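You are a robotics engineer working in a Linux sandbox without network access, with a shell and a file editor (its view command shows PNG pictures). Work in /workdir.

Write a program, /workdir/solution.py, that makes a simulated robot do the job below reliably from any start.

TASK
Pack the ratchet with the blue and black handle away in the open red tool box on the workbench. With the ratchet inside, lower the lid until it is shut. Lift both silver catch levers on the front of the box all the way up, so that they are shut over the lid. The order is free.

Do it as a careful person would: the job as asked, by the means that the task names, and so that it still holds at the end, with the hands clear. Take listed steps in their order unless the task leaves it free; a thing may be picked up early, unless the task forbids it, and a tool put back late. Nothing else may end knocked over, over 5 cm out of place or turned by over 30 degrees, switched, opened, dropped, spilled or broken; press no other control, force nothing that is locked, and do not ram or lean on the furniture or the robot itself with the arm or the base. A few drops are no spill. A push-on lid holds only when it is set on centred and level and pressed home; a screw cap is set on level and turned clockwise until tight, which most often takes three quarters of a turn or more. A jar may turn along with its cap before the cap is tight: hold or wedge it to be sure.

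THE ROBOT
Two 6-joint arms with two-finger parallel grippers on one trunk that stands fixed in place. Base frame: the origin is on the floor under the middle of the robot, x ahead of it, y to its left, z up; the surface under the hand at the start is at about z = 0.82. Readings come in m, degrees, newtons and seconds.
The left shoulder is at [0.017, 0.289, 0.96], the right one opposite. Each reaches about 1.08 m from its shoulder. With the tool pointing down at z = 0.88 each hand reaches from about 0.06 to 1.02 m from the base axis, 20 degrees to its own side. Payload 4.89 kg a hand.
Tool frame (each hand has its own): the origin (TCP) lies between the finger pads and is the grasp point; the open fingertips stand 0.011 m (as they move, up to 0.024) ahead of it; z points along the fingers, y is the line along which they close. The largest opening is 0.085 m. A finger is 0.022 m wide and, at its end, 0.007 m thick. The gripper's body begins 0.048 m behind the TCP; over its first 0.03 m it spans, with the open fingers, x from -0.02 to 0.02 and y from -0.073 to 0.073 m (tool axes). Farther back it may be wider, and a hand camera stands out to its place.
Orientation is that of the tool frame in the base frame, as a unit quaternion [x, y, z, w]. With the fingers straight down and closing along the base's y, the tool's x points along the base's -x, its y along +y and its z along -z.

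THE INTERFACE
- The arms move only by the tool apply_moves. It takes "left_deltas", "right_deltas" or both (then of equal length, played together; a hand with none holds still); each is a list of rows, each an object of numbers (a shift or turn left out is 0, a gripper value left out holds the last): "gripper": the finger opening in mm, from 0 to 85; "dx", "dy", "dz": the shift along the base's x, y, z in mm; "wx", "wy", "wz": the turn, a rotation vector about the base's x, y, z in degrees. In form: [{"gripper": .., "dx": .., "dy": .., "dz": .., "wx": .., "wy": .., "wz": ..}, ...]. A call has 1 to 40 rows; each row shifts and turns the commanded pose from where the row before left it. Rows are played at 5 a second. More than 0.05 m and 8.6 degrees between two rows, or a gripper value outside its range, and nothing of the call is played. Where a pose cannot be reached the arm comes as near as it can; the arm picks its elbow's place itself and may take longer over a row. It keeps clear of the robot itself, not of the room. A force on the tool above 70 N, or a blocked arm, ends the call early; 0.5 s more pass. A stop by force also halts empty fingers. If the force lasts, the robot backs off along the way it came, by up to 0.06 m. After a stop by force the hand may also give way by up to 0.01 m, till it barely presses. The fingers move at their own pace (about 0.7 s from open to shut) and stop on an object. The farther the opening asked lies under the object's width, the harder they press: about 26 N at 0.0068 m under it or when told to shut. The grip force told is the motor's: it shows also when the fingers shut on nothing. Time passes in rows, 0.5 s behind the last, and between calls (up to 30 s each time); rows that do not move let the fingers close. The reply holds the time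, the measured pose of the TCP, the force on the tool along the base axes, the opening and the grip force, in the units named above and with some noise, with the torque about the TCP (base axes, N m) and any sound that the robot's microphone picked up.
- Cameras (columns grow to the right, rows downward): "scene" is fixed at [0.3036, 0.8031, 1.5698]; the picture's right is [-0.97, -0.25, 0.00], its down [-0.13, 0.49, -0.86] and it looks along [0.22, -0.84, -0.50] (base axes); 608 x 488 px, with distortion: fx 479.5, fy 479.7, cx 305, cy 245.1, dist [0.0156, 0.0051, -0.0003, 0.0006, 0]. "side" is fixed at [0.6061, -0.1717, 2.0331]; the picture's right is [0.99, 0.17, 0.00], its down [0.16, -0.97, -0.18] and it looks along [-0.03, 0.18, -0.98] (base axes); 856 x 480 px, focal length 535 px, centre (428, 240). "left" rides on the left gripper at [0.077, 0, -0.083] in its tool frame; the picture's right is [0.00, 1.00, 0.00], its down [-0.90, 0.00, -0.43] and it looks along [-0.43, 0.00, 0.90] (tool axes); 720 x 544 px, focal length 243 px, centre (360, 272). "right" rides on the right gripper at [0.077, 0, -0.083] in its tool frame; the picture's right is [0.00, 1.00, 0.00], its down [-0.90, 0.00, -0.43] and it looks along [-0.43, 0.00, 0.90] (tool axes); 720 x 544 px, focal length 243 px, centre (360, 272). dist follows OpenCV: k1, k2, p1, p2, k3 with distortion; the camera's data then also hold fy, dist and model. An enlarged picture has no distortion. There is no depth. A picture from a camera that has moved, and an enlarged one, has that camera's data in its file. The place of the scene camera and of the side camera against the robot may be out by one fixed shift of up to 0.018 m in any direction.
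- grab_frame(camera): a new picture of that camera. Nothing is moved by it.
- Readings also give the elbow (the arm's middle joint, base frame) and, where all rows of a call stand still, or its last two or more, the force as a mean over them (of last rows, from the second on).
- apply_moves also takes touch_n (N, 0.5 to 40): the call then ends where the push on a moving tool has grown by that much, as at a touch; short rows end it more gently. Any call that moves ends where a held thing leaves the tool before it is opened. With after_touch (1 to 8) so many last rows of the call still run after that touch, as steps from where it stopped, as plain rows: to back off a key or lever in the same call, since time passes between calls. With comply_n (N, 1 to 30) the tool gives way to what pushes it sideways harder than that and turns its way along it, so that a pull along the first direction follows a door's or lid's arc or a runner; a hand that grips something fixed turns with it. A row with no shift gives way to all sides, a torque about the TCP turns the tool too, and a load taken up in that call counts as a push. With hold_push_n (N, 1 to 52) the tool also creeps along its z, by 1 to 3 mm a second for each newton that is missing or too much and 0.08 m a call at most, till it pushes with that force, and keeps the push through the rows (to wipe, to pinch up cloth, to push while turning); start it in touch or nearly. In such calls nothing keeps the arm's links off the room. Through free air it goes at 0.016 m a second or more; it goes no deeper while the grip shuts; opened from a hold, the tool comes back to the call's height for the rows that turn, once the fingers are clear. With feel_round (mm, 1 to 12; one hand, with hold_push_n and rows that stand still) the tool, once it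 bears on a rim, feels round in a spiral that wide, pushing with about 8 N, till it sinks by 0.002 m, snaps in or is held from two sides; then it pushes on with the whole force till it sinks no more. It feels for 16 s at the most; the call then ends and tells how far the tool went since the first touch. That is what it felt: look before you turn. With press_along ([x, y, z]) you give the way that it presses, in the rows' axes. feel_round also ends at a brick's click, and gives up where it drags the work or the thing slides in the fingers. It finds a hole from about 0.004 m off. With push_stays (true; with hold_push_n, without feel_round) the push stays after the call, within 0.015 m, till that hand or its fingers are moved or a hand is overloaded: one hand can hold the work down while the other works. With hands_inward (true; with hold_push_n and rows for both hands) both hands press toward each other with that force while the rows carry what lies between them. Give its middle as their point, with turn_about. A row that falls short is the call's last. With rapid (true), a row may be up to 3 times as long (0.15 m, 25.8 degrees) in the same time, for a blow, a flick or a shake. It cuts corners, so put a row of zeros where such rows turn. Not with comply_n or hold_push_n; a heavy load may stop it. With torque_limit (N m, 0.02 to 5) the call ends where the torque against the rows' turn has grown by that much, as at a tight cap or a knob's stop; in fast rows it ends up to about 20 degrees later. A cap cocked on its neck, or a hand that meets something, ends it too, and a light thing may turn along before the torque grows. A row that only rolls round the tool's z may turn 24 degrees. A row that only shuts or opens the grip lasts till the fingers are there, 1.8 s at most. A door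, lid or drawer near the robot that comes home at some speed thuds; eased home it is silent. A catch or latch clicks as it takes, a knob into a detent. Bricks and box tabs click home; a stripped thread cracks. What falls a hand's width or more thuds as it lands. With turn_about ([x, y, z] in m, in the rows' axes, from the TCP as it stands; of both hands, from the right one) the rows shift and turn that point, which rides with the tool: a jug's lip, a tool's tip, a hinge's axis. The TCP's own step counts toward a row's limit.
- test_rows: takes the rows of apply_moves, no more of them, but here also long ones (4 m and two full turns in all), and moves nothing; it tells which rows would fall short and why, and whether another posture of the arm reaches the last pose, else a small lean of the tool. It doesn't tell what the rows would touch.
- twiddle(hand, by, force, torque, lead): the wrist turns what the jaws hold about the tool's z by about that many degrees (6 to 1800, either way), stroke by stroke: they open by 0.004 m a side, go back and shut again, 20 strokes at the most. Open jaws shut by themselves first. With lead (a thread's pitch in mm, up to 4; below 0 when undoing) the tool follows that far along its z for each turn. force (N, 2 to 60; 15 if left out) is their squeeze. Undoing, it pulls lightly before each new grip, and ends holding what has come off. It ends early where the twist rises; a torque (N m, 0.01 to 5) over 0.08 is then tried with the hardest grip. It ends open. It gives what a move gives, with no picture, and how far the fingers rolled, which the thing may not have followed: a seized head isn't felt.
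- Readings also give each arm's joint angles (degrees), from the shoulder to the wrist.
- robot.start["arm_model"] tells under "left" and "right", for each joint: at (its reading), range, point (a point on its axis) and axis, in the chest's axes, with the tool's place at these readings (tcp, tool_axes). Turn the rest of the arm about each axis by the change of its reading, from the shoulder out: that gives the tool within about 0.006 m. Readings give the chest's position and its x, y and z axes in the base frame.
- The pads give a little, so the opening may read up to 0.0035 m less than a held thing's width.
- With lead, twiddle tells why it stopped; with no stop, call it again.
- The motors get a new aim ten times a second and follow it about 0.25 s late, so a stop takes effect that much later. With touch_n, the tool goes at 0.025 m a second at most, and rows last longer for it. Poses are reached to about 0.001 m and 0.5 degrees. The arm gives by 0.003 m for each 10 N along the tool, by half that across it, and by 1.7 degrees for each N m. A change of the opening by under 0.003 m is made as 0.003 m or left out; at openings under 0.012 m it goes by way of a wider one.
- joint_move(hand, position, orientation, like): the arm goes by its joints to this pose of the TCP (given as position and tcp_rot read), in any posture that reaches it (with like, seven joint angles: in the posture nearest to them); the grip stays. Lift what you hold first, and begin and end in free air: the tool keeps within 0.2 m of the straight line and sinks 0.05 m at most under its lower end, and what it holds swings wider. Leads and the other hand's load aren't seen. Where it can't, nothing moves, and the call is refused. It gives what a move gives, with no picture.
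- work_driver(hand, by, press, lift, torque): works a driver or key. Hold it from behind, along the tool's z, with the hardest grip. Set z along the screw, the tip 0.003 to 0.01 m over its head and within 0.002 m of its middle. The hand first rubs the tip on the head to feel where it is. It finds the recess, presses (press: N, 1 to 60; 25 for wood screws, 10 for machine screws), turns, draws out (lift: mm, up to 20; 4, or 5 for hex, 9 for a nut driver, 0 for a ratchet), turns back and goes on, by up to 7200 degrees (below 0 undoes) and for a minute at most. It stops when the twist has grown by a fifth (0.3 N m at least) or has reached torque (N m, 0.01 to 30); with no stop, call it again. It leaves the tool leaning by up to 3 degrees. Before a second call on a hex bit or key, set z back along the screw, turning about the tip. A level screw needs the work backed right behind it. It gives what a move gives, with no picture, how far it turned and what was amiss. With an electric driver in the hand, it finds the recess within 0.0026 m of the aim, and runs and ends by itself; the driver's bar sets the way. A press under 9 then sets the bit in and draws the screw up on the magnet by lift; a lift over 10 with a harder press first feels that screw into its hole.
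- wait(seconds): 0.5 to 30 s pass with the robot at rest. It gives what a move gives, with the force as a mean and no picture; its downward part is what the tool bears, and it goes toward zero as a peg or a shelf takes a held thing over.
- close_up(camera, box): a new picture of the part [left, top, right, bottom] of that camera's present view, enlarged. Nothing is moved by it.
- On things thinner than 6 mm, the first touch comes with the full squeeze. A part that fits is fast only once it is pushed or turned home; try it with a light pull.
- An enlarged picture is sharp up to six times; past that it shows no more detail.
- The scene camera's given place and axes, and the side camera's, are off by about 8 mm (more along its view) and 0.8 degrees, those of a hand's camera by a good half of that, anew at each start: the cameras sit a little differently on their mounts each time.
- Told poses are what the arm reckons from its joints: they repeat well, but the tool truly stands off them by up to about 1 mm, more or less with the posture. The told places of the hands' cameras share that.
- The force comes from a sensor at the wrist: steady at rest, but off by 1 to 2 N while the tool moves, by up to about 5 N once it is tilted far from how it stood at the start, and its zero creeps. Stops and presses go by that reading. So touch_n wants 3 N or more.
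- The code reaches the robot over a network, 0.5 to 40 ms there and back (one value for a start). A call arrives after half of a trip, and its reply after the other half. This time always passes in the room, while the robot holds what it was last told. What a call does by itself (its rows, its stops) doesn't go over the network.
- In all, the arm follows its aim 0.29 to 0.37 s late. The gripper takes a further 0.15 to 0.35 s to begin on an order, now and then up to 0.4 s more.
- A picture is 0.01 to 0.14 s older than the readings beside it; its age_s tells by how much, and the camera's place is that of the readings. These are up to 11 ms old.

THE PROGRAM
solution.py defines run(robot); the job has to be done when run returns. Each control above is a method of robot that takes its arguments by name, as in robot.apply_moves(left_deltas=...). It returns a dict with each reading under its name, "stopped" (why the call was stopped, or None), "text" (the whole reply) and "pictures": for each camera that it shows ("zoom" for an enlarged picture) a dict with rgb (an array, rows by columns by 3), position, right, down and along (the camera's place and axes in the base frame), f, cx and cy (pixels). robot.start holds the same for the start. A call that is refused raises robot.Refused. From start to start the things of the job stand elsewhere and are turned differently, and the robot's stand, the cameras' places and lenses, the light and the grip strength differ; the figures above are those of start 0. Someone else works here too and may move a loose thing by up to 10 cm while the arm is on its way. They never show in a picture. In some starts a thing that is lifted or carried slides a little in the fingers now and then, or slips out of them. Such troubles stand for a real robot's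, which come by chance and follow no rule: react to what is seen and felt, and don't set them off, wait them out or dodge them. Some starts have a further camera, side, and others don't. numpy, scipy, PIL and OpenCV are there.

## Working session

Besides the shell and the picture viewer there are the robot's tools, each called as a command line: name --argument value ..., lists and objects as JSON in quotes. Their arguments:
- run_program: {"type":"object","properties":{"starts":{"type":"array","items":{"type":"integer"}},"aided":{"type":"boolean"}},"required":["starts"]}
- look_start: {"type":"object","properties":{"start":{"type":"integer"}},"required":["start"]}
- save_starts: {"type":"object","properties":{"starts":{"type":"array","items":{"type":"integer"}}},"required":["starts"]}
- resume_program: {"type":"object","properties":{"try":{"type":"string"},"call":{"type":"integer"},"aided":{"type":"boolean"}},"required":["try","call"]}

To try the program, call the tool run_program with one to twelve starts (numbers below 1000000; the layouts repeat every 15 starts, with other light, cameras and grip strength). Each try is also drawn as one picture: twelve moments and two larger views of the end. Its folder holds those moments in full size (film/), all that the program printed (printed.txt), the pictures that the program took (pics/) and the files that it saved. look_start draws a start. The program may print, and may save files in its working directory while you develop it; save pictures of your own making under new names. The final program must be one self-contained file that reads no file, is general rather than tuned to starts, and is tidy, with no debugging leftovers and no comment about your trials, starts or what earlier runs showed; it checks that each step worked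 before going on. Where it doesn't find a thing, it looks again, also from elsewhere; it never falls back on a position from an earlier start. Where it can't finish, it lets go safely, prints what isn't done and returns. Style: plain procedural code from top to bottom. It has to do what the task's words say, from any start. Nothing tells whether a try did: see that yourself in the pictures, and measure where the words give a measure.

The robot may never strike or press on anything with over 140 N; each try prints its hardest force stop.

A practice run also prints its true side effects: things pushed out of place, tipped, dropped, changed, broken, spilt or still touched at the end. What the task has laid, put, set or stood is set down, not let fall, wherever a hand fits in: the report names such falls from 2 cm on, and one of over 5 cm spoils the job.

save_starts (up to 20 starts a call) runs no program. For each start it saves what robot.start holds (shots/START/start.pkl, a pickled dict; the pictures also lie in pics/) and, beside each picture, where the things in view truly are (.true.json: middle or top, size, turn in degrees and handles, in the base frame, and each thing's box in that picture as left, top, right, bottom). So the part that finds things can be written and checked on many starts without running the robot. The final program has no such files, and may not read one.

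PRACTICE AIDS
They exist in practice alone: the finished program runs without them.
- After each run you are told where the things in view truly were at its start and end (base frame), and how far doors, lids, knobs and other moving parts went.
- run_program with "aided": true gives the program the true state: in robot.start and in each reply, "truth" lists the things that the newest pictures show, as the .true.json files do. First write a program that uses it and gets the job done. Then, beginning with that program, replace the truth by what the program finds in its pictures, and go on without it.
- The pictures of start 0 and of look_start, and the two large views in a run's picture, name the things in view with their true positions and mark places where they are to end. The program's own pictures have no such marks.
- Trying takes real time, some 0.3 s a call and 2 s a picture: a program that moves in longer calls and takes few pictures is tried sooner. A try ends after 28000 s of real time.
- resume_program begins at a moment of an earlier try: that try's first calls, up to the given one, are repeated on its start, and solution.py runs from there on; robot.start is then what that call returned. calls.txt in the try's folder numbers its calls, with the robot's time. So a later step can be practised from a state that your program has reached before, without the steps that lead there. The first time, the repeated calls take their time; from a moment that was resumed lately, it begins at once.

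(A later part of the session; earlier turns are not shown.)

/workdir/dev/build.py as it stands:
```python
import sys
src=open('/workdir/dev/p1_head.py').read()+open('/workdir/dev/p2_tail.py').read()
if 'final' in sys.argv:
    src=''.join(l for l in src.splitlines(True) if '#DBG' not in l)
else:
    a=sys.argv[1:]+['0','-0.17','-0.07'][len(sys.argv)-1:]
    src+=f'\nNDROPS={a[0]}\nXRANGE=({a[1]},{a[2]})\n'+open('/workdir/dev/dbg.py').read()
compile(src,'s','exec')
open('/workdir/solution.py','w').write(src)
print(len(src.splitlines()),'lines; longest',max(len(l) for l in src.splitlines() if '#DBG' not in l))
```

```bash
cd /workdir; python3 dev/build.py final; grep -nE 'DEBUG|INFO|DBG|TRUTH|truth|open\(|DROP|RATERR|HELD' solution.py; awk 'length>110{print FILENAME": "FNR": "length}' solution.py; python3 - <<'E'
import ast,builtins
t=ast.parse(open('/workdir/solution.py').read())
defs={n.name for n in t.body if isinstance(n,ast.FunctionDef)}
for n in t.body:
    if isinstance(n,ast.Assign):
        for x in ast.walk(n.targets[0]):
            if isinstance(x,ast.Name): defs.add(x.id)
    if isinstance(n,(ast.Import,ast.ImportFrom)): defs|={a.asname or a.name for a in n.names}
loads={n.id for n in ast.walk(t) if isinstance(n,ast.Name) and isinstance(n.ctx,ast.Load)}
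print('unused',defs-loads)
for f in t.body:
    if isinstance(f,ast.FunctionDef):
        st={n.id for n in ast.walk(f) if isinstance(n,ast.Name) and isinstance(n.ctx,ast.Store)}|{a.arg for n in ast.walk(f) if isinstance(n,ast.arguments) for a in n.args+([n.kwarg] if n.kwarg else [])}|{n.name for n in ast.walk(f) if isinstance(n,(ast.FunctionDef,ast.ExceptHandler))}
        ld={n.id for n in ast.walk(f) if isinstance(n,ast.Name) and isinstance(n.ctx,ast.Load)}
        u=ld-st-defs-set(dir(builtins)); un=st-ld-{'_',f.name}; sh=(st&defs)-{f.name}
        if u or un or sh: print(f.name,'undefined',u,'unused',un,'shadows',sh)
E
sed -n '/^def locate_ratchet/,$p' solution.py
```

```text
894 lines; longest 108
unused {'run'}
blue_spots undefined set() unused {'count'} shadows set()
def locate_ratchet(job):
    """Looks for the ratchet from where the hands are, and then from elsewhere."""
    for hand in chain(sorted(SIDES, key=lambda hand: hand != job["hand"]), lookouts(job)):
        ratchet = find_ratchet(look(job, hand))
        if ratchet is not None:
            return ratchet
    return None


def hold_pose(ratchet, grasp):
    """The pose in which the fingers take the lying ratchet, their tips just off the surface."""
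    collar, axis = ratchet
    rotation = spin("z", bearing(axis)) * grasp["tilt"] * DOWN
    x, y, z = rotation.as_matrix().T
    corner = FINGER_HALF_WIDTH * abs(x[2]) + (grasp["opening"] / 2 + 0.004) * abs(y[2])
    depth = (0.0035 + corner - AXIS_HEIGHT) / z[2]
    return collar + grasp["along"] * axis + (depth - FINGERTIP) * z, rotation


def approach_way(ratchet, grasp):
    hold = hold_pose(ratchet, grasp)
    return [aloft(backed(hold, 0.13))] + [backed(hold, gap) for gap in (0.13, 0.1, 0.075, 0.05, 0.025, 0)]


def grasps(job, ratchet, missed):
    """Ways to take the ratchet: balanced and upright ones first, by the hand nearer to it and the box.

    missed lists the places along it where a grip has failed; each gets one more chance.
    """
    found = []
    spots = [*product([BALANCE], (0, 12, -12, 24, -24)), *product((0.07, -0.03, -0.07), (0, 12, -12))]
    spots = [(along, roll) for along, roll in spots if missed.count(along) < 2]
    for hand, (along, roll), pitch, flip in product(SIDES, spots, (0, 15, -15, 30, -30), (0, 180)):
        grasp = {"hand": hand, "along": along, "tilt": spin("x", roll) * spin("y", pitch) * spin("z", flip),
                 "opening": 0.032 if along == BALANCE and (roll or missed) else 0.045}
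        hold = hold_pose(ratchet, grasp)
        nearness = SIDES[hand] * (hold[0][1] + job["box"][1])
        cost = (1000 * (along != BALANCE) + abs(pitch) + 2.5 * abs(roll) - 100 * nearness
                + 0.05 * abs(arm_shape(job, hand, hold)[2]))
        found.append((cost, grasp))
    return [grasp for _, grasp in sorted(found, key=lambda item: item[0])]


def lift_way(box, ratchet, grasp):
    """Out from under the levers if need be, then up, and in from the edge of the bench."""
    hold = hold_pose(ratchet, grasp)
    ends = to_box(box, ratchet[0] + np.outer([BUTT, HEAD], ratchet[1]))
    forward = spin("z", box[3]).apply([1, 0, 0])
    in_front = np.abs(ends[:, 1]).min() < 0.22 and ends[:, 0].min() < BODY[0][0]
    out = max(0.0, ends[:, 0].max() - LEVER_TIP + 0.03) if in_front else 0.0
    low = hold[0] + 0.015 * UP - out * forward, hold[1]
    high = aloft((low[0] + np.clip(-0.34 - ends[:, 0].mean(), 0, 0.1) * forward, hold[1]))
    return [raised(hold, 0.015)] + [(point, hold[1]) for point in np.linspace(low[0], high[0], 5)]


def lay_way(job, start, grasp):
    """From start, in between the levers, to above the box and in two more poses down to its floor."""
    box, hand = job["box"], grasp["hand"]
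    options = []
    for turn, x, y, lean in product((90, -90), (0, 0.02, -0.02), (0, 0.05, -0.05), (0, 12, 24)):
        axis = spin("z", box[3] + turn).apply([1, 0, 0])
        collars = to_base(box, [(-0.25, 0, AXIS_HEIGHT), (-0.07, 0, AXIS_HEIGHT), (x, y, AXIS_HEIGHT)])
        holds = [hold_pose((collar - MIDDLE * axis, axis), grasp) for collar in collars]
        leaning = Rot.from_rotvec(-lean * np.sign(turn) * axis, degrees=True)
        way = [aloft((position, leaning * rotation)) for position, rotation in holds]
        roll = arm_shape(job, hand, way[-1])[2] - arm_shape(job, hand, start)[2]
        options.append((lean + 500 * abs(x) + 100 * abs(y) + 0.1 * abs(roll),
                        way + [raised(holds[-1], 0.06), raised(holds[-1], 0.001)]))
    for _, way in sorted(options, key=lambda option: option[0]):
        if in_reach(job, hand, way) and clear_of_box(box, way[::-1], grasp["opening"], 0.015):
            return route(job, hand, start, way[0])[:-1] + way
    return None


def shift_way(box, ratchet, grasp):
    """A short low way to the middle of the box if the ratchet is in it, or else away from the box."""
    hold = hold_pose(ratchet, grasp)
    middle = ratchet[0] + MIDDLE * ratchet[1]
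    spot = to_base(box, (0, 0, 0) if inside_box(box, ratchet) else (-0.32, -0.05, 0))
    shift = (spot - middle) * [1, 1, 0]
    goal = hold[0] + shift * min(1.0, 0.1 / np.linalg.norm(shift)), hold[1]
    height = 0.06 if grasp["along"] == BALANCE else 0.003
    return [raised(hold, height), raised(goal, height), goal]


def plan_move(job, ratchet, missed):
    """A grasp that fits, the way to take with it and whether that is a carry to the box; or None."""
    box = job["box"]
    for grasp in grasps(job, ratchet, missed):
        approach = approach_way(ratchet, grasp)
        if not (in_reach(job, grasp["hand"], approach)
                and clear_of_box(box, approach[::-1], grasp["opening"], 0.007)):
            continue
        carry = grasp["along"] == BALANCE and not inside_box(box, ratchet)
        way = (lift_way if carry else shift_way)(box, ratchet, grasp)
        onward = lay_way(job, way[-1], grasp) if carry else []
        if (onward is not None and clear_of_box(box, way, grasp["opening"], 0.007)
                and can_go(job, grasp["hand"], approach + way + onward)):
            return grasp, way, carry
    return None


def holding(job, hand):
    return opening_of(job, hand) > 0.006


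def take_hold(job, ratchet, grasp):
    """Comes down on the ratchet, looking twice on the way, and grips it. Returns whether that worked."""
    hand = grasp["hand"]
    if not travel(job, hand, backed(hold_pose(ratchet, grasp), 0.13), opening=grasp["opening"]):
        return False
    for gap in (0.06, 0.0):
        seen = find_ratchet(look(job, hand))
        if seen is None or np.linalg.norm(seen[0] - ratchet[0]) > 0.015 or seen[1] @ ratchet[1] < 0.98:
            return False
        ratchet = seen
        hold = hold_pose(ratchet, grasp)
        move(job, hand, [backed(hold, 0.06), backed(hold, gap)], step=0.02, touch_n=6)
        if apart(pose_of(job, hand), backed(hold, gap))[0] > 0.004:
            return False
    width = set_fingers(job, hand, 0)
    if grasp["along"] != BALANCE:
        return holding(job, hand)
    collars = [np.linalg.norm(place - ratchet[0]) for _, place, _ in blue_spots(look(job, hand))]
    return 0.009 < width < 0.02 and min(collars, default=1.0) < 0.015


def let_go(job, hand, opening):
    """Opens the fingers and takes the hand back and up."""
    set_fingers(job, hand, opening)
    here = pose_of(job, hand)
    back = backed(here, np.clip(TRAVEL_Z - here[0][2], 0, 0.1))
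    return move(job, hand, [back, way_up(job, hand, back)], step=0.025)


def set_down(job, hand, goal):
    """Lowers the ratchet until it lies. Returns whether it came to rest at the goal's height."""
    move(job, hand, [goal], step=0.01, touch_n=6)
    return holding(job, hand) and pose_of(job, hand)[0][2] < goal[0][2] + 0.012


def lay_in_box(job, grasp):
    """Carries the lifted ratchet over the box, checks the box's place, and sets the ratchet down."""
    hand = grasp["hand"]
    for _ in range(3):
        way = lay_way(job, pose_of(job, hand), grasp)
        if way is None or not move(job, hand, way[:-2], step=0.035):
            return False
        edges, seen = outline(look(job, hand), job["box"], 8)
        if len(edges) < 0.6 * seen:
            view_box(job, hand)
        elif move(job, hand, way[-2:-1], touch_n=6) and set_down(job, hand, way[-1]):
            return True
        else:
            move(job, hand, way[-3:-2], step=0.02)
        if not holding(job, hand):
            return False
    return False


def move_ratchet(job, grasp, way, carry):
    """Moves the held ratchet as planned, or else puts it back. Returns whether it is laid in the box."""
    hand = grasp["hand"]
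    hold = pose_of(job, hand)
    if carry:
        done = move(job, hand, way, step=0.025) and lay_in_box(job, grasp)
    else:
        done = move(job, hand, way[:-1], step=0.01) and set_down(job, hand, way[-1])
    if not done and holding(job, hand):
        travel(job, hand, raised(hold, 0.06), step=0.025)
        set_down(job, hand, hold)
    return done and grasp["along"] == BALANCE


def rake_out(job, ratchet):
    """Reaches down the front wall between the levers and draws what lies there onto the open bench.

    If there is no room for the fingertips behind it, they first ease the box back a little.
    """
    box = job["box"]
    y = 0.0 if ratchet is None else np.clip(to_box(box, ratchet[0] + MIDDLE * ratchet[1])[1], -0.02, 0.02)
    above, wall, floor, out = (edge_pose(box, (x, y, z), 28) for x, z in
                               ((-0.12, 0.2), (-0.104, 0.06), (-0.104, 0.014), (-0.27, 0.014)))
    hand = next((hand for hand in SIDES if can_go(job, hand, [above, wall, floor, out])), None)
    if hand is None or not travel(job, hand, above, opening=0.05):
        return
    move(job, hand, [wall, floor], touch_n=6)
    height = pose_of(job, hand)[0][2] - floor[0][2]
    if 0.005 < height < 0.03 and np.linalg.norm((box - job["first box"])[:2]) < 0.024:
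        move(job, hand, [wall, edge_pose(box, (-0.078, y, 0.06), 28)], touch_n=25)
        move(job, hand, [edge_pose(box, (-0.085, y, 0.06), 28)])
        move(job, hand, [edge_pose(box, (-0.085, y, 0.014), 28)], touch_n=12)
        height = pose_of(job, hand)[0][2] - floor[0][2]
    move(job, hand, [raised(out, height)], touch_n=25)
    let_go(job, hand, 0.05)
    view_box(job, hand)


def pack_ratchet(job):
    """Looks, takes and lays until a picture shows the ratchet lying in the box."""
    laid, missed, rakes = False, [], 0
    for _ in range(40):
        ratchet = locate_ratchet(job)
        inside = ratchet is not None and inside_box(job["box"], ratchet)
        if inside and laid:
            return True
        plan = None if ratchet is None else plan_move(job, ratchet, missed)
        if plan is None:
            if inside or rakes > 3:
                return inside
            print("The ratchet is out of sight or reach; clearing the front of the box.")
            rake_out(job, ratchet)
            missed, rakes = [], rakes + 1
            continue
        grasp, way, carry = plan
        if take_hold(job, ratchet, grasp):
            laid, missed, rakes = move_ratchet(job, grasp, way, carry), [], 0
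            if not holding(job, grasp["hand"]):
                print("The ratchet slipped out of the fingers; looking for it again.")
        else:
            print("The ratchet could not be taken where it was seen; looking again.")
            laid, missed = False, missed + [grasp["along"]]
        let_go(job, grasp["hand"], grasp["opening"])
    return False


# ---------------------------------------------------------------- the lid

def hook_pose(box, heading, angle, pitch, gap=0.0):
    """The open hand, pitch below level, with its far finger behind the tab of the lid at this angle."""
    position, rotation = at_box(box, swung((TAB_END, 0, TAB_TOP), HINGE, angle), heading, 90 - pitch)
    depth = min(0.008 / np.cos(np.radians(angle - pitch)), 0.016)
    inward = rotation.apply([0, np.sign(heading), 0])
    return position + (depth - 0.0224) * rotation.apply(UP) + (HOOK_OPENING / 2 - gap) * inward, rotation


def pinch_pose(box, heading, angle, pitch):
    """The hand, pitch below level, with its fingertips on the tab of the lid at this angle."""
    return backed(at_box(box, swung((TAB_END, 0, TAB_MIDDLE), HINGE, angle), heading, 90 - pitch), 0.016)


def lid_ways(box, hand, first_pitch, last_pitch):
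    """Ways to come behind the tab, to draw the lid to its balance, to lower it, and to ease it home."""
    heading = 90 * SIDES[hand]
    behind = hook_pose(box, heading, LID_OPEN, first_pitch, 0.005)
    draw = [hook_pose(box, heading, angle, pitch)
            for angle, pitch in np.linspace((LID_OPEN, first_pitch), (last_pitch + 2, last_pitch), 10)]
    lower, home = ([pinch_pose(box, heading, angle, np.clip(angle, 15, last_pitch)) for angle in angles]
                   for angles in (np.r_[last_pitch - 3.5:25:-2.5], np.r_[25:4:-1.5, 4:-0.1:-0.25]))
    return [backed(behind, 0.08), behind], draw, lower, home


def lower_lid(job, hand, ways):
    """Hooks the lid by its tab, pinches the tab at the lid's balance and takes the lid down."""
    come, draw, lower, home = ways
    if not travel(job, hand, come[0], opening=HOOK_OPENING):
        return
    if (move(job, hand, come[1:], step=0.01, touch_n=6) and move(job, hand, draw)
            and 0.003 < set_fingers(job, hand, 0) < 0.012 and move(job, hand, lower)):
        set_fingers(job, hand, 0.016)
        move(job, hand, home, touch_n=12)
    set_fingers(job, hand, max(0.026, opening_of(job, hand)))
    move(job, hand, [backed(pose_of(job, hand), 0.07)], step=0.015)


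def shut_lid(job):
    """Lowers the lid until a picture shows it shut."""
    for attempt in range(4):
        if all(view_box(job, hand) is None for hand in SIDES):
            return False
        if job["box"][4] < 60 or attempt == 3:
            return abs(job["box"][4]) < 5
        for hand, pitches in product(SIDES, ((55, 76), (50, 70), (42, 64))):
            ways = lid_ways(job["box"], hand, *pitches)
            if can_go(job, hand, sum(ways, [])):
                lower_lid(job, hand, ways)
                break
    return False


# ---------------------------------------------------------------- the catches

def lever_ways(box, side):
    """Ways for the edge of the shut fingertips to come under a lever and to follow it up."""
    come = [(-0.22, 0, 0.2), (-0.19, 0, 0.075)]
    under = [(-0.175, 0, 0.055), (-0.15, 0, 0.052)]
    swing = [swung((LEVER_FACE, 0, 0.142), LEVER_PIVOT, -angle) for angle in np.linspace(110, 2, 19)]
    return [[edge_pose(box, np.add(point, (0, side * LEVER_Y, 0)), 48) for point in points]
            for points in (come, under, swing)]


def shut_catch(job, side):
    """Lifts one lever until it is up against the lid, and checks it in a picture."""
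    for _ in range(3):
        come, under, swing = lever_ways(job["box"], side)
        hand = next((hand for hand in SIDES if can_go(job, hand, come + under + swing)), None)
        if hand is None:
            return False
        lifted = (travel(job, hand, come[0], opening=0) and move(job, hand, come[1:], step=0.02)
                  and move(job, hand, under, step=0.01, touch_n=6)
                  and (move(job, hand, swing, touch_n=15) or "click" in job["now"]["text"]))
        move(job, hand, [backed(pose_of(job, hand), 0.07)], step=0.02)
        picture = view_box(job, hand)
        if lifted and picture is not None and lever_is_up(picture, job["box"], side):
            return True
    return False


# ---------------------------------------------------------------- the job

def stand_down(job):
    """Sets down whatever a hand still grips, and takes both hands clear."""
    for hand in SIDES:
        if holding(job, hand) and job["now"][hand + "_gripper_force"] > 5:
            here = pose_of(job, hand)
            set_down(job, hand, raised(here, BENCH_Z + FINGERTIP - here[0][2]))
            let_go(job, hand, 0.045)
    for hand in SIDES:
        park(job, hand)


def run(robot):
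    start = robot.start
    shoulders = {hand: np.array(start["chest position"])
                 + np.array(start["arm_model"][hand]["point"][0]) @ np.array(start["chest axes"])
                 for hand in SIDES}
    job = {"robot": robot, "now": start, "hand": "right", "box": None, "shoulders": shoulders,
           "mounts": {hand: np.zeros(6) for hand in SIDES}}
    to_do = ["put the ratchet in the box", "shut the lid", "shut the left catch", "shut the right catch"]
    try:
        if survey(job) and pack_ratchet(job):
            to_do.remove("put the ratchet in the box")
            if shut_lid(job):
                to_do.remove("shut the lid")
                for name, side in SIDES.items():
                    if shut_catch(job, side):
                        to_do.remove(f"shut the {name} catch")
    except robot.Refused as refusal:
        print("The robot refused a call:", refusal)
    stand_down(job)
    if to_do:
        print("Not done: " + ", ".join(to_do) + ".")
    else:
        print("The ratchet is packed, the lid is down and both catches are shut.")
```

```bash
cd /workdir && grep -n "count" dev/p1_head.py dev/p2_tail.py | head -20 && wc -l solution.py && ls runs | tail -5
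```

```text
dev/p1_head.py:255:    seen = np.array([count for _, count in edges])
dev/p1_head.py:266:    count, labels, stats, _ = cv2.connectedComponentsWithStats(mask)
dev/p2_tail.py:85:        count = int(np.ceil(max(distance / step, angle / turn) - 0.01))
dev/p2_tail.py:87:        rows += [dict(zip(("dx", "dy", "dz", "wx", "wy", "wz"), (change / count).tolist()))
dev/p2_tail.py:88:                 for _ in range(count)]
dev/p2_tail.py:273:    spots = [(along, roll) for along, roll in spots if missed.count(along) < 2]
894 solution.py
023_start126
023_start127
023_start128
023_start129
023_start130
```

```bash
cd /workdir && sed -n 1,460p solution.py
```

```text
"""Packs the ratchet into the red tool box, lowers the lid and shuts both catches.

Lengths are in m and angles in degrees. A pose is (TCP position, Rotation) in the base frame.
The box frame stands on the bench under the middle of the box: x points from the catches to
the hinge, y to the left. A box is the array [x, y, z, yaw, lid angle]. A ratchet is (place of
its blue collar, unit vector towards its head).
"""
from itertools import chain, combinations, product

import cv2
import numpy as np
from scipy.ndimage import map_coordinates
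from scipy.optimize import least_squares, minimize
from scipy.spatial.transform import Rotation as Rot

BENCH_Z = 0.82
UP = np.array([0.0, 0.0, 1.0])
SIDES = {"left": 1, "right": -1}

# The tool box, in its own frame, with the lid shut.
BODY = ((-0.1, -0.2, 0.0), (0.1, 0.2, 0.125))
LID = ((-0.1, -0.2, 0.125), (0.1, 0.2, 0.173))
HINGE = np.array([0.103, 0.0, 0.125])
LID_OPEN = 105
TAB_END, TAB_MIDDLE, TAB_TOP = -0.114, 0.147, 0.150
LEVER_Y = 0.12
LEVER_PIVOT = np.array([-0.1035, 0.0, 0.092])
LEVER_FACE, LEVER_TIP = -0.1145, -0.167
# Its front, back and left walls and its left lever, hanging open; the right half is the same.
OBSTACLES = [((-0.1, 0.0, 0.0), (-0.097, 0.2, 0.125)), ((0.097, 0.0, 0.0), (0.106, 0.2, 0.125)),
             ((-0.1, 0.197, 0.0), (0.1, 0.2, 0.125)), ((LEVER_TIP, 0.104, 0.068), (-0.1, 0.136, 0.115))]

# The ratchet, measured from its collar along its axis.
BUTT, CAP, MIDDLE, BALANCE, HEAD = -0.09, -0.082, 0.01, 0.038, 0.11
AXIS_HEIGHT = 0.018

# The hand and the arm.
DOWN = Rot.from_quat([0, 1, 0, 0])
FINGERTIP = 0.024
FINGER_HALF_WIDTH = 0.011
# Linkage, palm, body, camera, camera mount and wrist, in the tool frame.
HAND_PARTS = [((-0.02, -0.073, -0.078), (0.02, 0.073, -0.048)),
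              ((-0.04, -0.071, -0.1), (0.04, 0.071, -0.078)),
              ((-0.04, -0.045, -0.2), (0.04, 0.045, -0.1)),
              ((0.04, -0.015, -0.125), (0.1, 0.015, -0.075)),
              ((-0.056, -0.02, -0.118), (-0.03, 0.02, -0.078)),
              ((-0.06, -0.06, -0.3), (0.06, 0.06, -0.19))]
TOOL_LENGTH, WRIST_LINK, ARM_OFFSET = 0.242, 0.1, 0.134
SHORTEST_STRETCH, LONGEST_STRETCH, WIDEST_ROLL = 0.14, 0.8, 168
TRAVEL_Z = BENCH_Z + 0.215
HOOK_OPENING = 0.045
# Hand, x, y and heading of places that overlook the whole bench between them.
LOOKOUTS = [("right", 0.42, -0.18, 0), ("left", 0.5, 0.12, 0), ("left", 0.6, 0.1, -80),
            ("right", 0.5, -0.3, 80), ("left", 0.42, 0.35, 0), ("right", 0.42, -0.5, 0)]


# ---------------------------------------------------------------- geometry

def spin(axis, angle):
    return Rot.from_euler(axis, angle, degrees=True)


def unit(vector):
    return vector / np.linalg.norm(vector)


def wrap(angle):
    return (angle + 180) % 360 - 180


def bearing(vector):
    return np.degrees(np.arctan2(vector[1], vector[0]))


def to_base(box, points):
    return spin("z", box[3]).apply(points) + box[:3]


def to_box(box, points):
    return spin("z", -box[3]).apply(points - box[:3])


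def swung(points, pivot, angle):
    """Points of the box frame, turned about an axis along y through the pivot."""
    return spin("y", angle).apply(np.asarray(points) - pivot) + pivot


def box_corners(box):
    """The eight corners of the body, then those of the lid, in the base frame."""
    body, lid = (np.array(list(product(*zip(*part)))) for part in (BODY, LID))
    return to_base(box, np.vstack([body, swung(lid, HINGE, box[4])]))


def inside_box(box, ratchet):
    collar, axis = ratchet
    ends = to_box(box, collar + np.outer([BUTT, HEAD], axis))
    return bool(np.all(np.abs(ends[:, :2]) < np.array(BODY[1][:2]) + 0.005))


# ---------------------------------------------------------------- pictures

def prepared(picture, hand):
    """The picture with its colour cast taken out and the colour maps that the finders use."""
    rgb = picture["rgb"].astype(np.float32)
    top, low = rgb.max(2), rgb.min(2)
    grey = (top - low < 0.2 * top) & (top > 70) & (top < 240)
    if grey.mean() > 0.03:
        rgb /= np.median(rgb[grey] / rgb[grey][:, 1:2], axis=0)
    rgb = cv2.GaussianBlur(rgb, (0, 0), 0.7)
    red, green, blue = cv2.split(rgb)
    return dict(picture, hand=hand, rgb=rgb, chroma=red - green,
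                red=(red - green - np.abs(green - blue)) / (red + 20),
                blue=np.minimum(blue - red, 1.6 * (blue - green)) / (blue + 25))


def remounted(picture, mount):
    """The picture with its camera shifted by mount[:3] and turned by mount[3:], in its own axes."""
    axes = np.array([picture["right"], picture["down"], picture["along"]])
    right, down, along = Rot.from_rotvec(mount[3:], degrees=True).as_matrix() @ axes
    return dict(picture, position=picture["position"] + mount[:3] @ axes,
                right=right, down=down, along=along)


def project(picture, points):
    offset = points - picture["position"]
    scale = picture["f"] / np.maximum(offset @ picture["along"], 0.02)
    return np.stack([picture["cx"] - 0.5 + scale * (offset @ picture["right"]),
                     picture["cy"] - 0.5 + scale * (offset @ picture["down"])], -1)


def sight_line(picture, pixel):
    x, y = (pixel + 0.5 - [picture["cx"], picture["cy"]]) / picture["f"]
    return picture["along"] + x * picture["right"] + y * picture["down"]


def sample(image, pixels):
    """Values of a one-channel image at the pixels; NaN outside it."""
    return map_coordinates(image, [pixels[..., 1], pixels[..., 0]], order=1, cval=np.nan)


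def behind_hand(picture):
    """Pixels that may show the camera's own hand: dark, not red, and low in the picture."""
    mask = (picture["rgb"].max(2) < 90) & (picture["red"] < 0.25)
    mask[:int(0.53 * len(mask))] = False
    return mask


# ---------------------------------------------------------------- finding the box

def search_box(pictures):
    """The box whose silhouette best covers the red of the pictures, to about a centimetre."""
    shrink = 4
    masks = []
    for picture in pictures:
        worth = np.where(behind_hand(picture), 0, np.where(picture["red"] > 0.25, 1, -1))
        masks.append(cv2.resize(worth.astype(np.float32), None, fx=1 / shrink, fy=1 / shrink,
                                interpolation=cv2.INTER_AREA))

    def cost(place, lid):
        corners = box_corners([place[0], place[1], BENCH_Z, place[2], lid])
        total = 0.0
        for picture, mask in zip(pictures, masks):
            pixels = (project(picture, corners) + 0.5) / shrink - 0.5
            cover = np.zeros(mask.shape, np.uint8)
            for part in (pixels[:8], pixels[8:]):
                hull = cv2.convexHull(np.round(16 * part).astype(np.int32))
                cv2.fillConvexPoly(cover, hull, 1, shift=4)
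            total -= float(mask[cover > 0].sum())
        return total

    best = (0.0, None)
    for lid in (LID_OPEN, 0):
        grid = product(np.arange(0.4, 1.05, 0.06), np.arange(-0.6, 0.65, 0.08), [0.0])
        first = np.array(min(grid, key=lambda place: cost(place, lid)))
        simplex = first + np.vstack([np.zeros(3), np.diag([0.04, 0.04, 15])])
        found = minimize(cost, first, args=(lid,), method="Nelder-Mead",
                         options=dict(initial_simplex=simplex, maxfev=150))
        if found.fun < best[0]:
            best = (found.fun, np.array([found.x[0], found.x[1], BENCH_Z, found.x[2], lid]))
    return best[1]


def outline(picture, box, reach):
    """Looks across the model's silhouette, reach pixels to each side, for the edge of the red.

    Returns rows of (corner, corner, share of the way between them, edge pixel, outward normal)
    and the number of places that were open to view.
    """
    corners = box_corners(box)
    pixels = project(picture, corners).astype(np.float32)
    ahead = (corners - picture["position"]) @ picture["along"] > 0.03
    hulls = [cv2.convexHull(pixels[k:k + 8], returnPoints=False)[:, 0] + k for k in (0, 8)]
    rows = []
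    for hull, other in (hulls, hulls[::-1]):
        for i, j in zip(hull, np.roll(hull, 1)):
            run_x, run_y = pixels[j] - pixels[i]
            length = np.hypot(run_x, run_y)
            if length < 10 or not ahead[i] or not ahead[j]:
                continue
            normal = np.array([run_y, -run_x]) / length
            normal *= np.sign(normal @ (pixels[i] - pixels[hull].mean(0)))
            for share in np.linspace(0.05, 0.95, int(min(length / 5, 40))):
                pixel = project(picture, corners[i] + share * (corners[j] - corners[i]))
                if cv2.pointPolygonTest(pixels[other], (pixel + 2 * normal).tolist(), True) < -4:
                    rows.append([i, j, share, *pixel, *normal])
    rows = np.reshape(rows, (-1, 7))
    steps = np.arange(-reach - 3, reach + 3.1, 0.5)
    lines = rows[:, None, 3:5] + steps[:, None] * rows[:, None, 5:7]
    chroma, red = sample(picture["chroma"], lines), sample(picture["red"], lines)
    open_view = sample(behind_hand(picture).astype(np.float32), lines)[:, 12:] < 0.5
    edge = open_view & (red[:, :-12] > 0.25) & (red[:, 12:] < 0.15)
    fall = np.nan_to_num(chroma[:, 5:-7] - chroma[:, 7:-5])
    index = np.arange(len(rows))
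    peak = np.argmax(np.where(edge, fall, 0)[:, 1:-1], axis=1) + 1
    before, at, after = (fall[index, peak + k] for k in (-1, 0, 1))
    offset = steps[peak + 6] + 0.25 * (before - after) / np.minimum(before - 2 * at + after, -1e-3)
    rows[:, 3:5] += offset[:, None] * rows[:, 5:7]
    keep = edge[index, peak] & (at > 6) & (at >= before) & (at >= after)
    return rows[keep], int(open_view[:, 2 * reach].sum())


def fit_box(pictures, box, mounts, trust):
    """Fits the box and the cameras' mounts to the silhouettes.

    The greater the trust, the less the mounts may move. Returns the share of the model's outline
    that then lies on edges (0 if too little does in any picture), the box and the mounts.
    """
    guess = np.concatenate([box, [0.0], mounts["left"], mounts["right"]])
    guess[2] = BENCH_Z
    spread = np.concatenate([[0.1, 0.1, 0.002, 30, 1.5, 0.3],
                             np.tile(np.repeat([0.003, 0.3], 3), 2) / trust])

    def camera(picture, x):
        return remounted(picture, x[6:12] if picture["hand"] == "left" else x[12:])

    def misses(x, edges):
        corners = box_corners(x[:5])
        result = []
        for picture, (rows, _) in zip(pictures, edges):
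            first, second = corners[rows[:, 0].astype(int)], corners[rows[:, 1].astype(int)]
            pixels = project(camera(picture, x), first + rows[:, 2:3] * (second - first))
            result.append(np.sum((pixels - rows[:, 3:5]) * rows[:, 5:7], axis=1) + x[5])
        return result

    def residuals(x, edges, scale):
        miss = np.concatenate(misses(x, edges))
        damped = np.sign(miss) * scale * np.sqrt(np.log1p((miss / scale) ** 2))
        return np.concatenate([damped, (x - guess) / spread])

    x = guess
    for reach in (14, 7, 3):
        edges = [outline(camera(picture, x), x[:5], reach) for picture in pictures]
        x = least_squares(residuals, x, x_scale=spread, args=(edges, reach / 5), max_nfev=15).x
    hits = np.array([np.sum(np.abs(miss) < 1.5) for miss in misses(x, edges)])
    seen = np.array([count for _, count in edges])
    good = hits.sum() >= 40 and np.all(hits >= 0.5 * seen - 5)
    return hits.sum() / max(seen.sum(), 1) if good else 0.0, x[:5], {"left": x[6:12], "right": x[12:]}


# ---------------------------------------------------------------- finding the ratchet

def blue_spots(picture):
    """Blue patches as (middle pixel, place at the height of a lying ratchet's axis, area)."""
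    mask = (picture["blue"] > 0.16).astype(np.uint8)
    mask = cv2.morphologyEx(mask, cv2.MORPH_CLOSE, np.ones((3, 3), np.uint8))
    count, labels, stats, _ = cv2.connectedComponentsWithStats(mask)
    spots = []
    for label in np.flatnonzero(stats[1:, cv2.CC_STAT_AREA] >= 8) + 1:
        patch = labels == label
        moments = cv2.moments(cv2.convexHull(cv2.findNonZero(patch.astype(np.uint8))))
        if moments["m00"] == 0 or picture["blue"][patch].max() < 0.24:
            continue
        pixel = np.array([moments["m10"], moments["m01"]]) / moments["m00"]
        line = sight_line(picture, pixel)
        if line[2] > -0.3:
            continue
        depth = (BENCH_Z + AXIS_HEIGHT - picture["position"][2]) / line[2]
        area = patch.sum() * (depth / picture["f"]) ** 2 / np.linalg.norm(line)
        if 3e-5 < area < 1.3e-3:
            spots.append((pixel, picture["position"] + depth * line, area))
    return spots


def strip(picture, start, axis, along, across):
    """Colours on a level grid laid from start along the axis: along x across x 3."""
    grid = (start + np.asarray(along)[:, None, None] * axis
            + np.asarray(across)[:, None] * np.cross(UP, axis))
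    pixels = project(picture, grid)
    return np.stack([sample(channel, pixels) for channel in cv2.split(picture["rgb"])], -1)


def shaft_evidence(picture, start, axis):
    """How strongly something narrow stands out from its background beyond start."""
    colours = strip(picture, start, axis, np.arange(0.02, 0.1, 0.004),
                    [-0.023, *np.linspace(-0.008, 0.008, 9), 0.023])
    middle, flanks = colours[:, 1:-1, None], colours[:, None, [0, -1]]
    contrast = np.abs(middle - flanks).max(3).min(2).mean(1) / (flanks.max((1, 2, 3)) + 20)
    return float(np.nan_to_num(contrast).mean())


def find_ratchet(picture):
    """The ratchet, as two blue patches with the black grip between and a shaft beyond one."""
    best = (0.0, None)
    for first, second in combinations(blue_spots(picture), 2):
        span = np.linalg.norm(second[1] - first[1])
        if not 0.8 < span / -CAP < 1.25:
            continue
        axis = unit(second[1] - first[1])
        colours = strip(picture, first[1], axis, span * np.linspace(0.3, 0.7, 7),
                        [-0.007, 0, 0.007, -0.024, -0.02, 0.02, 0.024]).max(2)
        grip, around = np.median(colours[:, :3]), np.median(colours[:, 3:].max(1))
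        if not grip < 0.8 * around:
            continue
        for cap, collar, way in ((first, second, axis), (second, first, -axis)):
            score = (1 + shaft_evidence(picture, collar[1], way) - shaft_evidence(picture, cap[1], -way)
                     + 0.08 * np.clip(np.log(collar[2] / cap[2]), -0.4, 0.4) - abs(span / -CAP - 1))
            if score > best[0]:
                best = (score, (collar[1], way))
    return best[1]


def lever_is_up(picture, box, side):
    """Whether something that is not red covers the seam and the lid where a shut lever lies."""
    points = [(LEVER_FACE, side * LEVER_Y + y, z)
              for y, z in product((-0.007, 0, 0.007), (0.12, 0.125, 0.143, 0.147))]
    red = sample(picture["red"], project(picture, to_base(box, np.array(points))))
    return np.mean(red < 0.2) > 0.8


# ---------------------------------------------------------------- poses and ways

def at_box(box, point, heading=0, lean=0):
    """A pose in the box frame: fingers down, turned by heading, then leaned towards the hinge."""
    return to_base(box, point), spin("z", box[3]) * spin("y", -lean) * spin("z", heading) * DOWN


def edge_pose(box, point, lean):
    """The leaning pose that puts the far edge of the fingertips on a point of the box frame."""
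    position, rotation = at_box(box, point, 0, lean)
    return position - rotation.apply([-FINGER_HALF_WIDTH, 0, FINGERTIP]), rotation


def raised(pose, height):
    return pose[0] + height * UP, pose[1]


def backed(pose, distance):
    return pose[0] - distance * pose[1].apply(UP), pose[1]


def aloft(pose):
    return raised(pose, max(0.0, TRAVEL_Z - pose[0][2]))


def apart(first, second):
    """Distance and angle between two poses."""
    return np.linalg.norm(first[0] - second[0]), np.degrees((first[1] * second[1].inv()).magnitude())


def arm_shape(job, hand, pose):
    """The stretch from shoulder to wrist, the arm's bearing and the wrist's roll at a pose."""
    x, y, z = pose[1].as_matrix().T
    wrist = pose[0] - TOOL_LENGTH * z - job["shoulders"][hand]
    slant = np.arcsin(min(1.0, ARM_OFFSET / np.hypot(*wrist[:2])))
    azimuth = bearing(wrist) + SIDES[hand] * np.degrees(slant)
    link = unit(np.cross(z, spin("z", azimuth).apply([0, 1, 0])))
    stretch = np.sqrt(max(0.0, np.sum((wrist - WRIST_LINK * link) ** 2) - ARM_OFFSET ** 2))
    return stretch, azimuth, bearing([-link @ x, link @ y])


def in_reach(job, hand, way):
    stretch, _, roll = np.transpose([arm_shape(job, hand, pose) for pose in way])
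    return np.all((SHORTEST_STRETCH < stretch) & (stretch < LONGEST_STRETCH) & (np.abs(roll) < WIDEST_ROLL))


def way_up(job, hand, pose):
    """The pose at the height for travel, leaned as far as the length of the arm demands."""
    position, rotation = aloft(pose)
    axis = unit(np.cross(position - job["shoulders"][hand], UP))
    poses = [(position, Rot.from_rotvec(lean * axis, degrees=True) * rotation)
             for lean in sorted(range(-30, 31, 5), key=abs)]
    return next((pose for pose in poses if in_reach(job, hand, [pose])), poses[0])


def route(job, hand, start, end):
    """A way from start to end above the things on the bench, within the wrist's range of roll."""
    if np.linalg.norm((end[0] - start[0])[:2]) < 0.015 and apart(start, end)[1] < 10:
        return [end]
    states = []
    for pose in (way_up(job, hand, start), aloft(end)):
        turn = pose[1] * DOWN.inv()
        azimuth = arm_shape(job, hand, pose)[1]
        heading = azimuth + wrap(2 * bearing(turn.as_quat()[[3, 2]]) - azimuth)
        states.append([*pose[0], *(turn * spin("z", -heading)).as_rotvec(), heading])
    return [(state[:3], Rot.from_rotvec(state[3:6]) * spin("z", state[6]) * DOWN)
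            for state in np.linspace(*states, 5)] + [end]


def rows_through(start, way, step, turn):
    rows = []
    for first, second in zip([start] + way, way):
        distance, angle = apart(first, second)
        count = int(np.ceil(max(distance / step, angle / turn) - 0.01))
        change = np.r_[1000 * (second[0] - first[0]), (second[1] * first[1].inv()).as_rotvec(degrees=True)]
        rows += [dict(zip(("dx", "dy", "dz", "wx", "wy", "wz"), (change / count).tolist()))
                 for _ in range(count)]
    return rows or [{"dz": 0.0}]


def hand_points(opening):
    """Points that fill the hand, a centimetre apart, in the tool frame."""
    fingers = [((-x, -opening / 2 - y, back), (x, opening / 2 + y, front)) for x, y, back, front in
               ((FINGER_HALF_WIDTH, 0.008, 0.012, FINGERTIP), (FINGER_HALF_WIDTH, 0.015, -0.012, 0.012),
                (0.02, 0.037, -0.048, -0.012))]
    grids = [np.meshgrid(*[np.linspace(a, b, int((b - a) / 0.01) + 2) for a, b in zip(*part)])
             for part in HAND_PARTS + fingers]
    return np.vstack([np.stack(grid, -1).reshape(-1, 3) for grid in grids])


def clear_of_box(box, way, opening, margin):
    """Whether the hand keeps the margin from the walls, the open levers and the lid at each pose."""
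    points = hand_points(opening)
    for position, rotation in way:
        local = to_box(box, position + rotation.apply(points))
        local[:, 1] = np.abs(local[:, 1])
        for cloud, part in [(local, part) for part in OBSTACLES] + [(swung(local, HINGE, -box[4]), LID)]:
            if np.linalg.norm(cloud - np.clip(cloud, *part), axis=1).min() < margin:
                return False
    return True


# ---------------------------------------------------------------- moving and looking

def pose_of(job, hand):
    return np.array(job["now"][hand + "_position"]), Rot.from_quat(job["now"][hand + "_tcp_rot"])


def opening_of(job, hand):
    return job["now"][hand + "_opening"]


def move(job, hand, way, step=0.04, turn=7.0, opening=None, **options):
    """Takes the hand along the way. Returns whether it arrived without being stopped."""
    rows = rows_through(pose_of(job, hand), way, step, turn)
    if opening is not None:
        rows[0]["gripper"] = 1000 * opening
    job["hand"] = hand
    for first in range(0, len(rows), 40):
        job["now"] = job["robot"].apply_moves(**{hand + "_deltas": rows[first:first + 40]}, **options)
        if job["now"]["stopped"]:
            return False
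    distance, angle = apart(pose_of(job, hand), way[-1])
    return distance < 0.008 and angle < 4


def set_fingers(job, hand, opening):
    """Opens or shuts the fingers on the spot. Returns the opening that they come to."""
    job["now"] = job["robot"].apply_moves(**{hand + "_deltas": [{"gripper": 1000 * opening}] * 3})
    return opening_of(job, hand)
```

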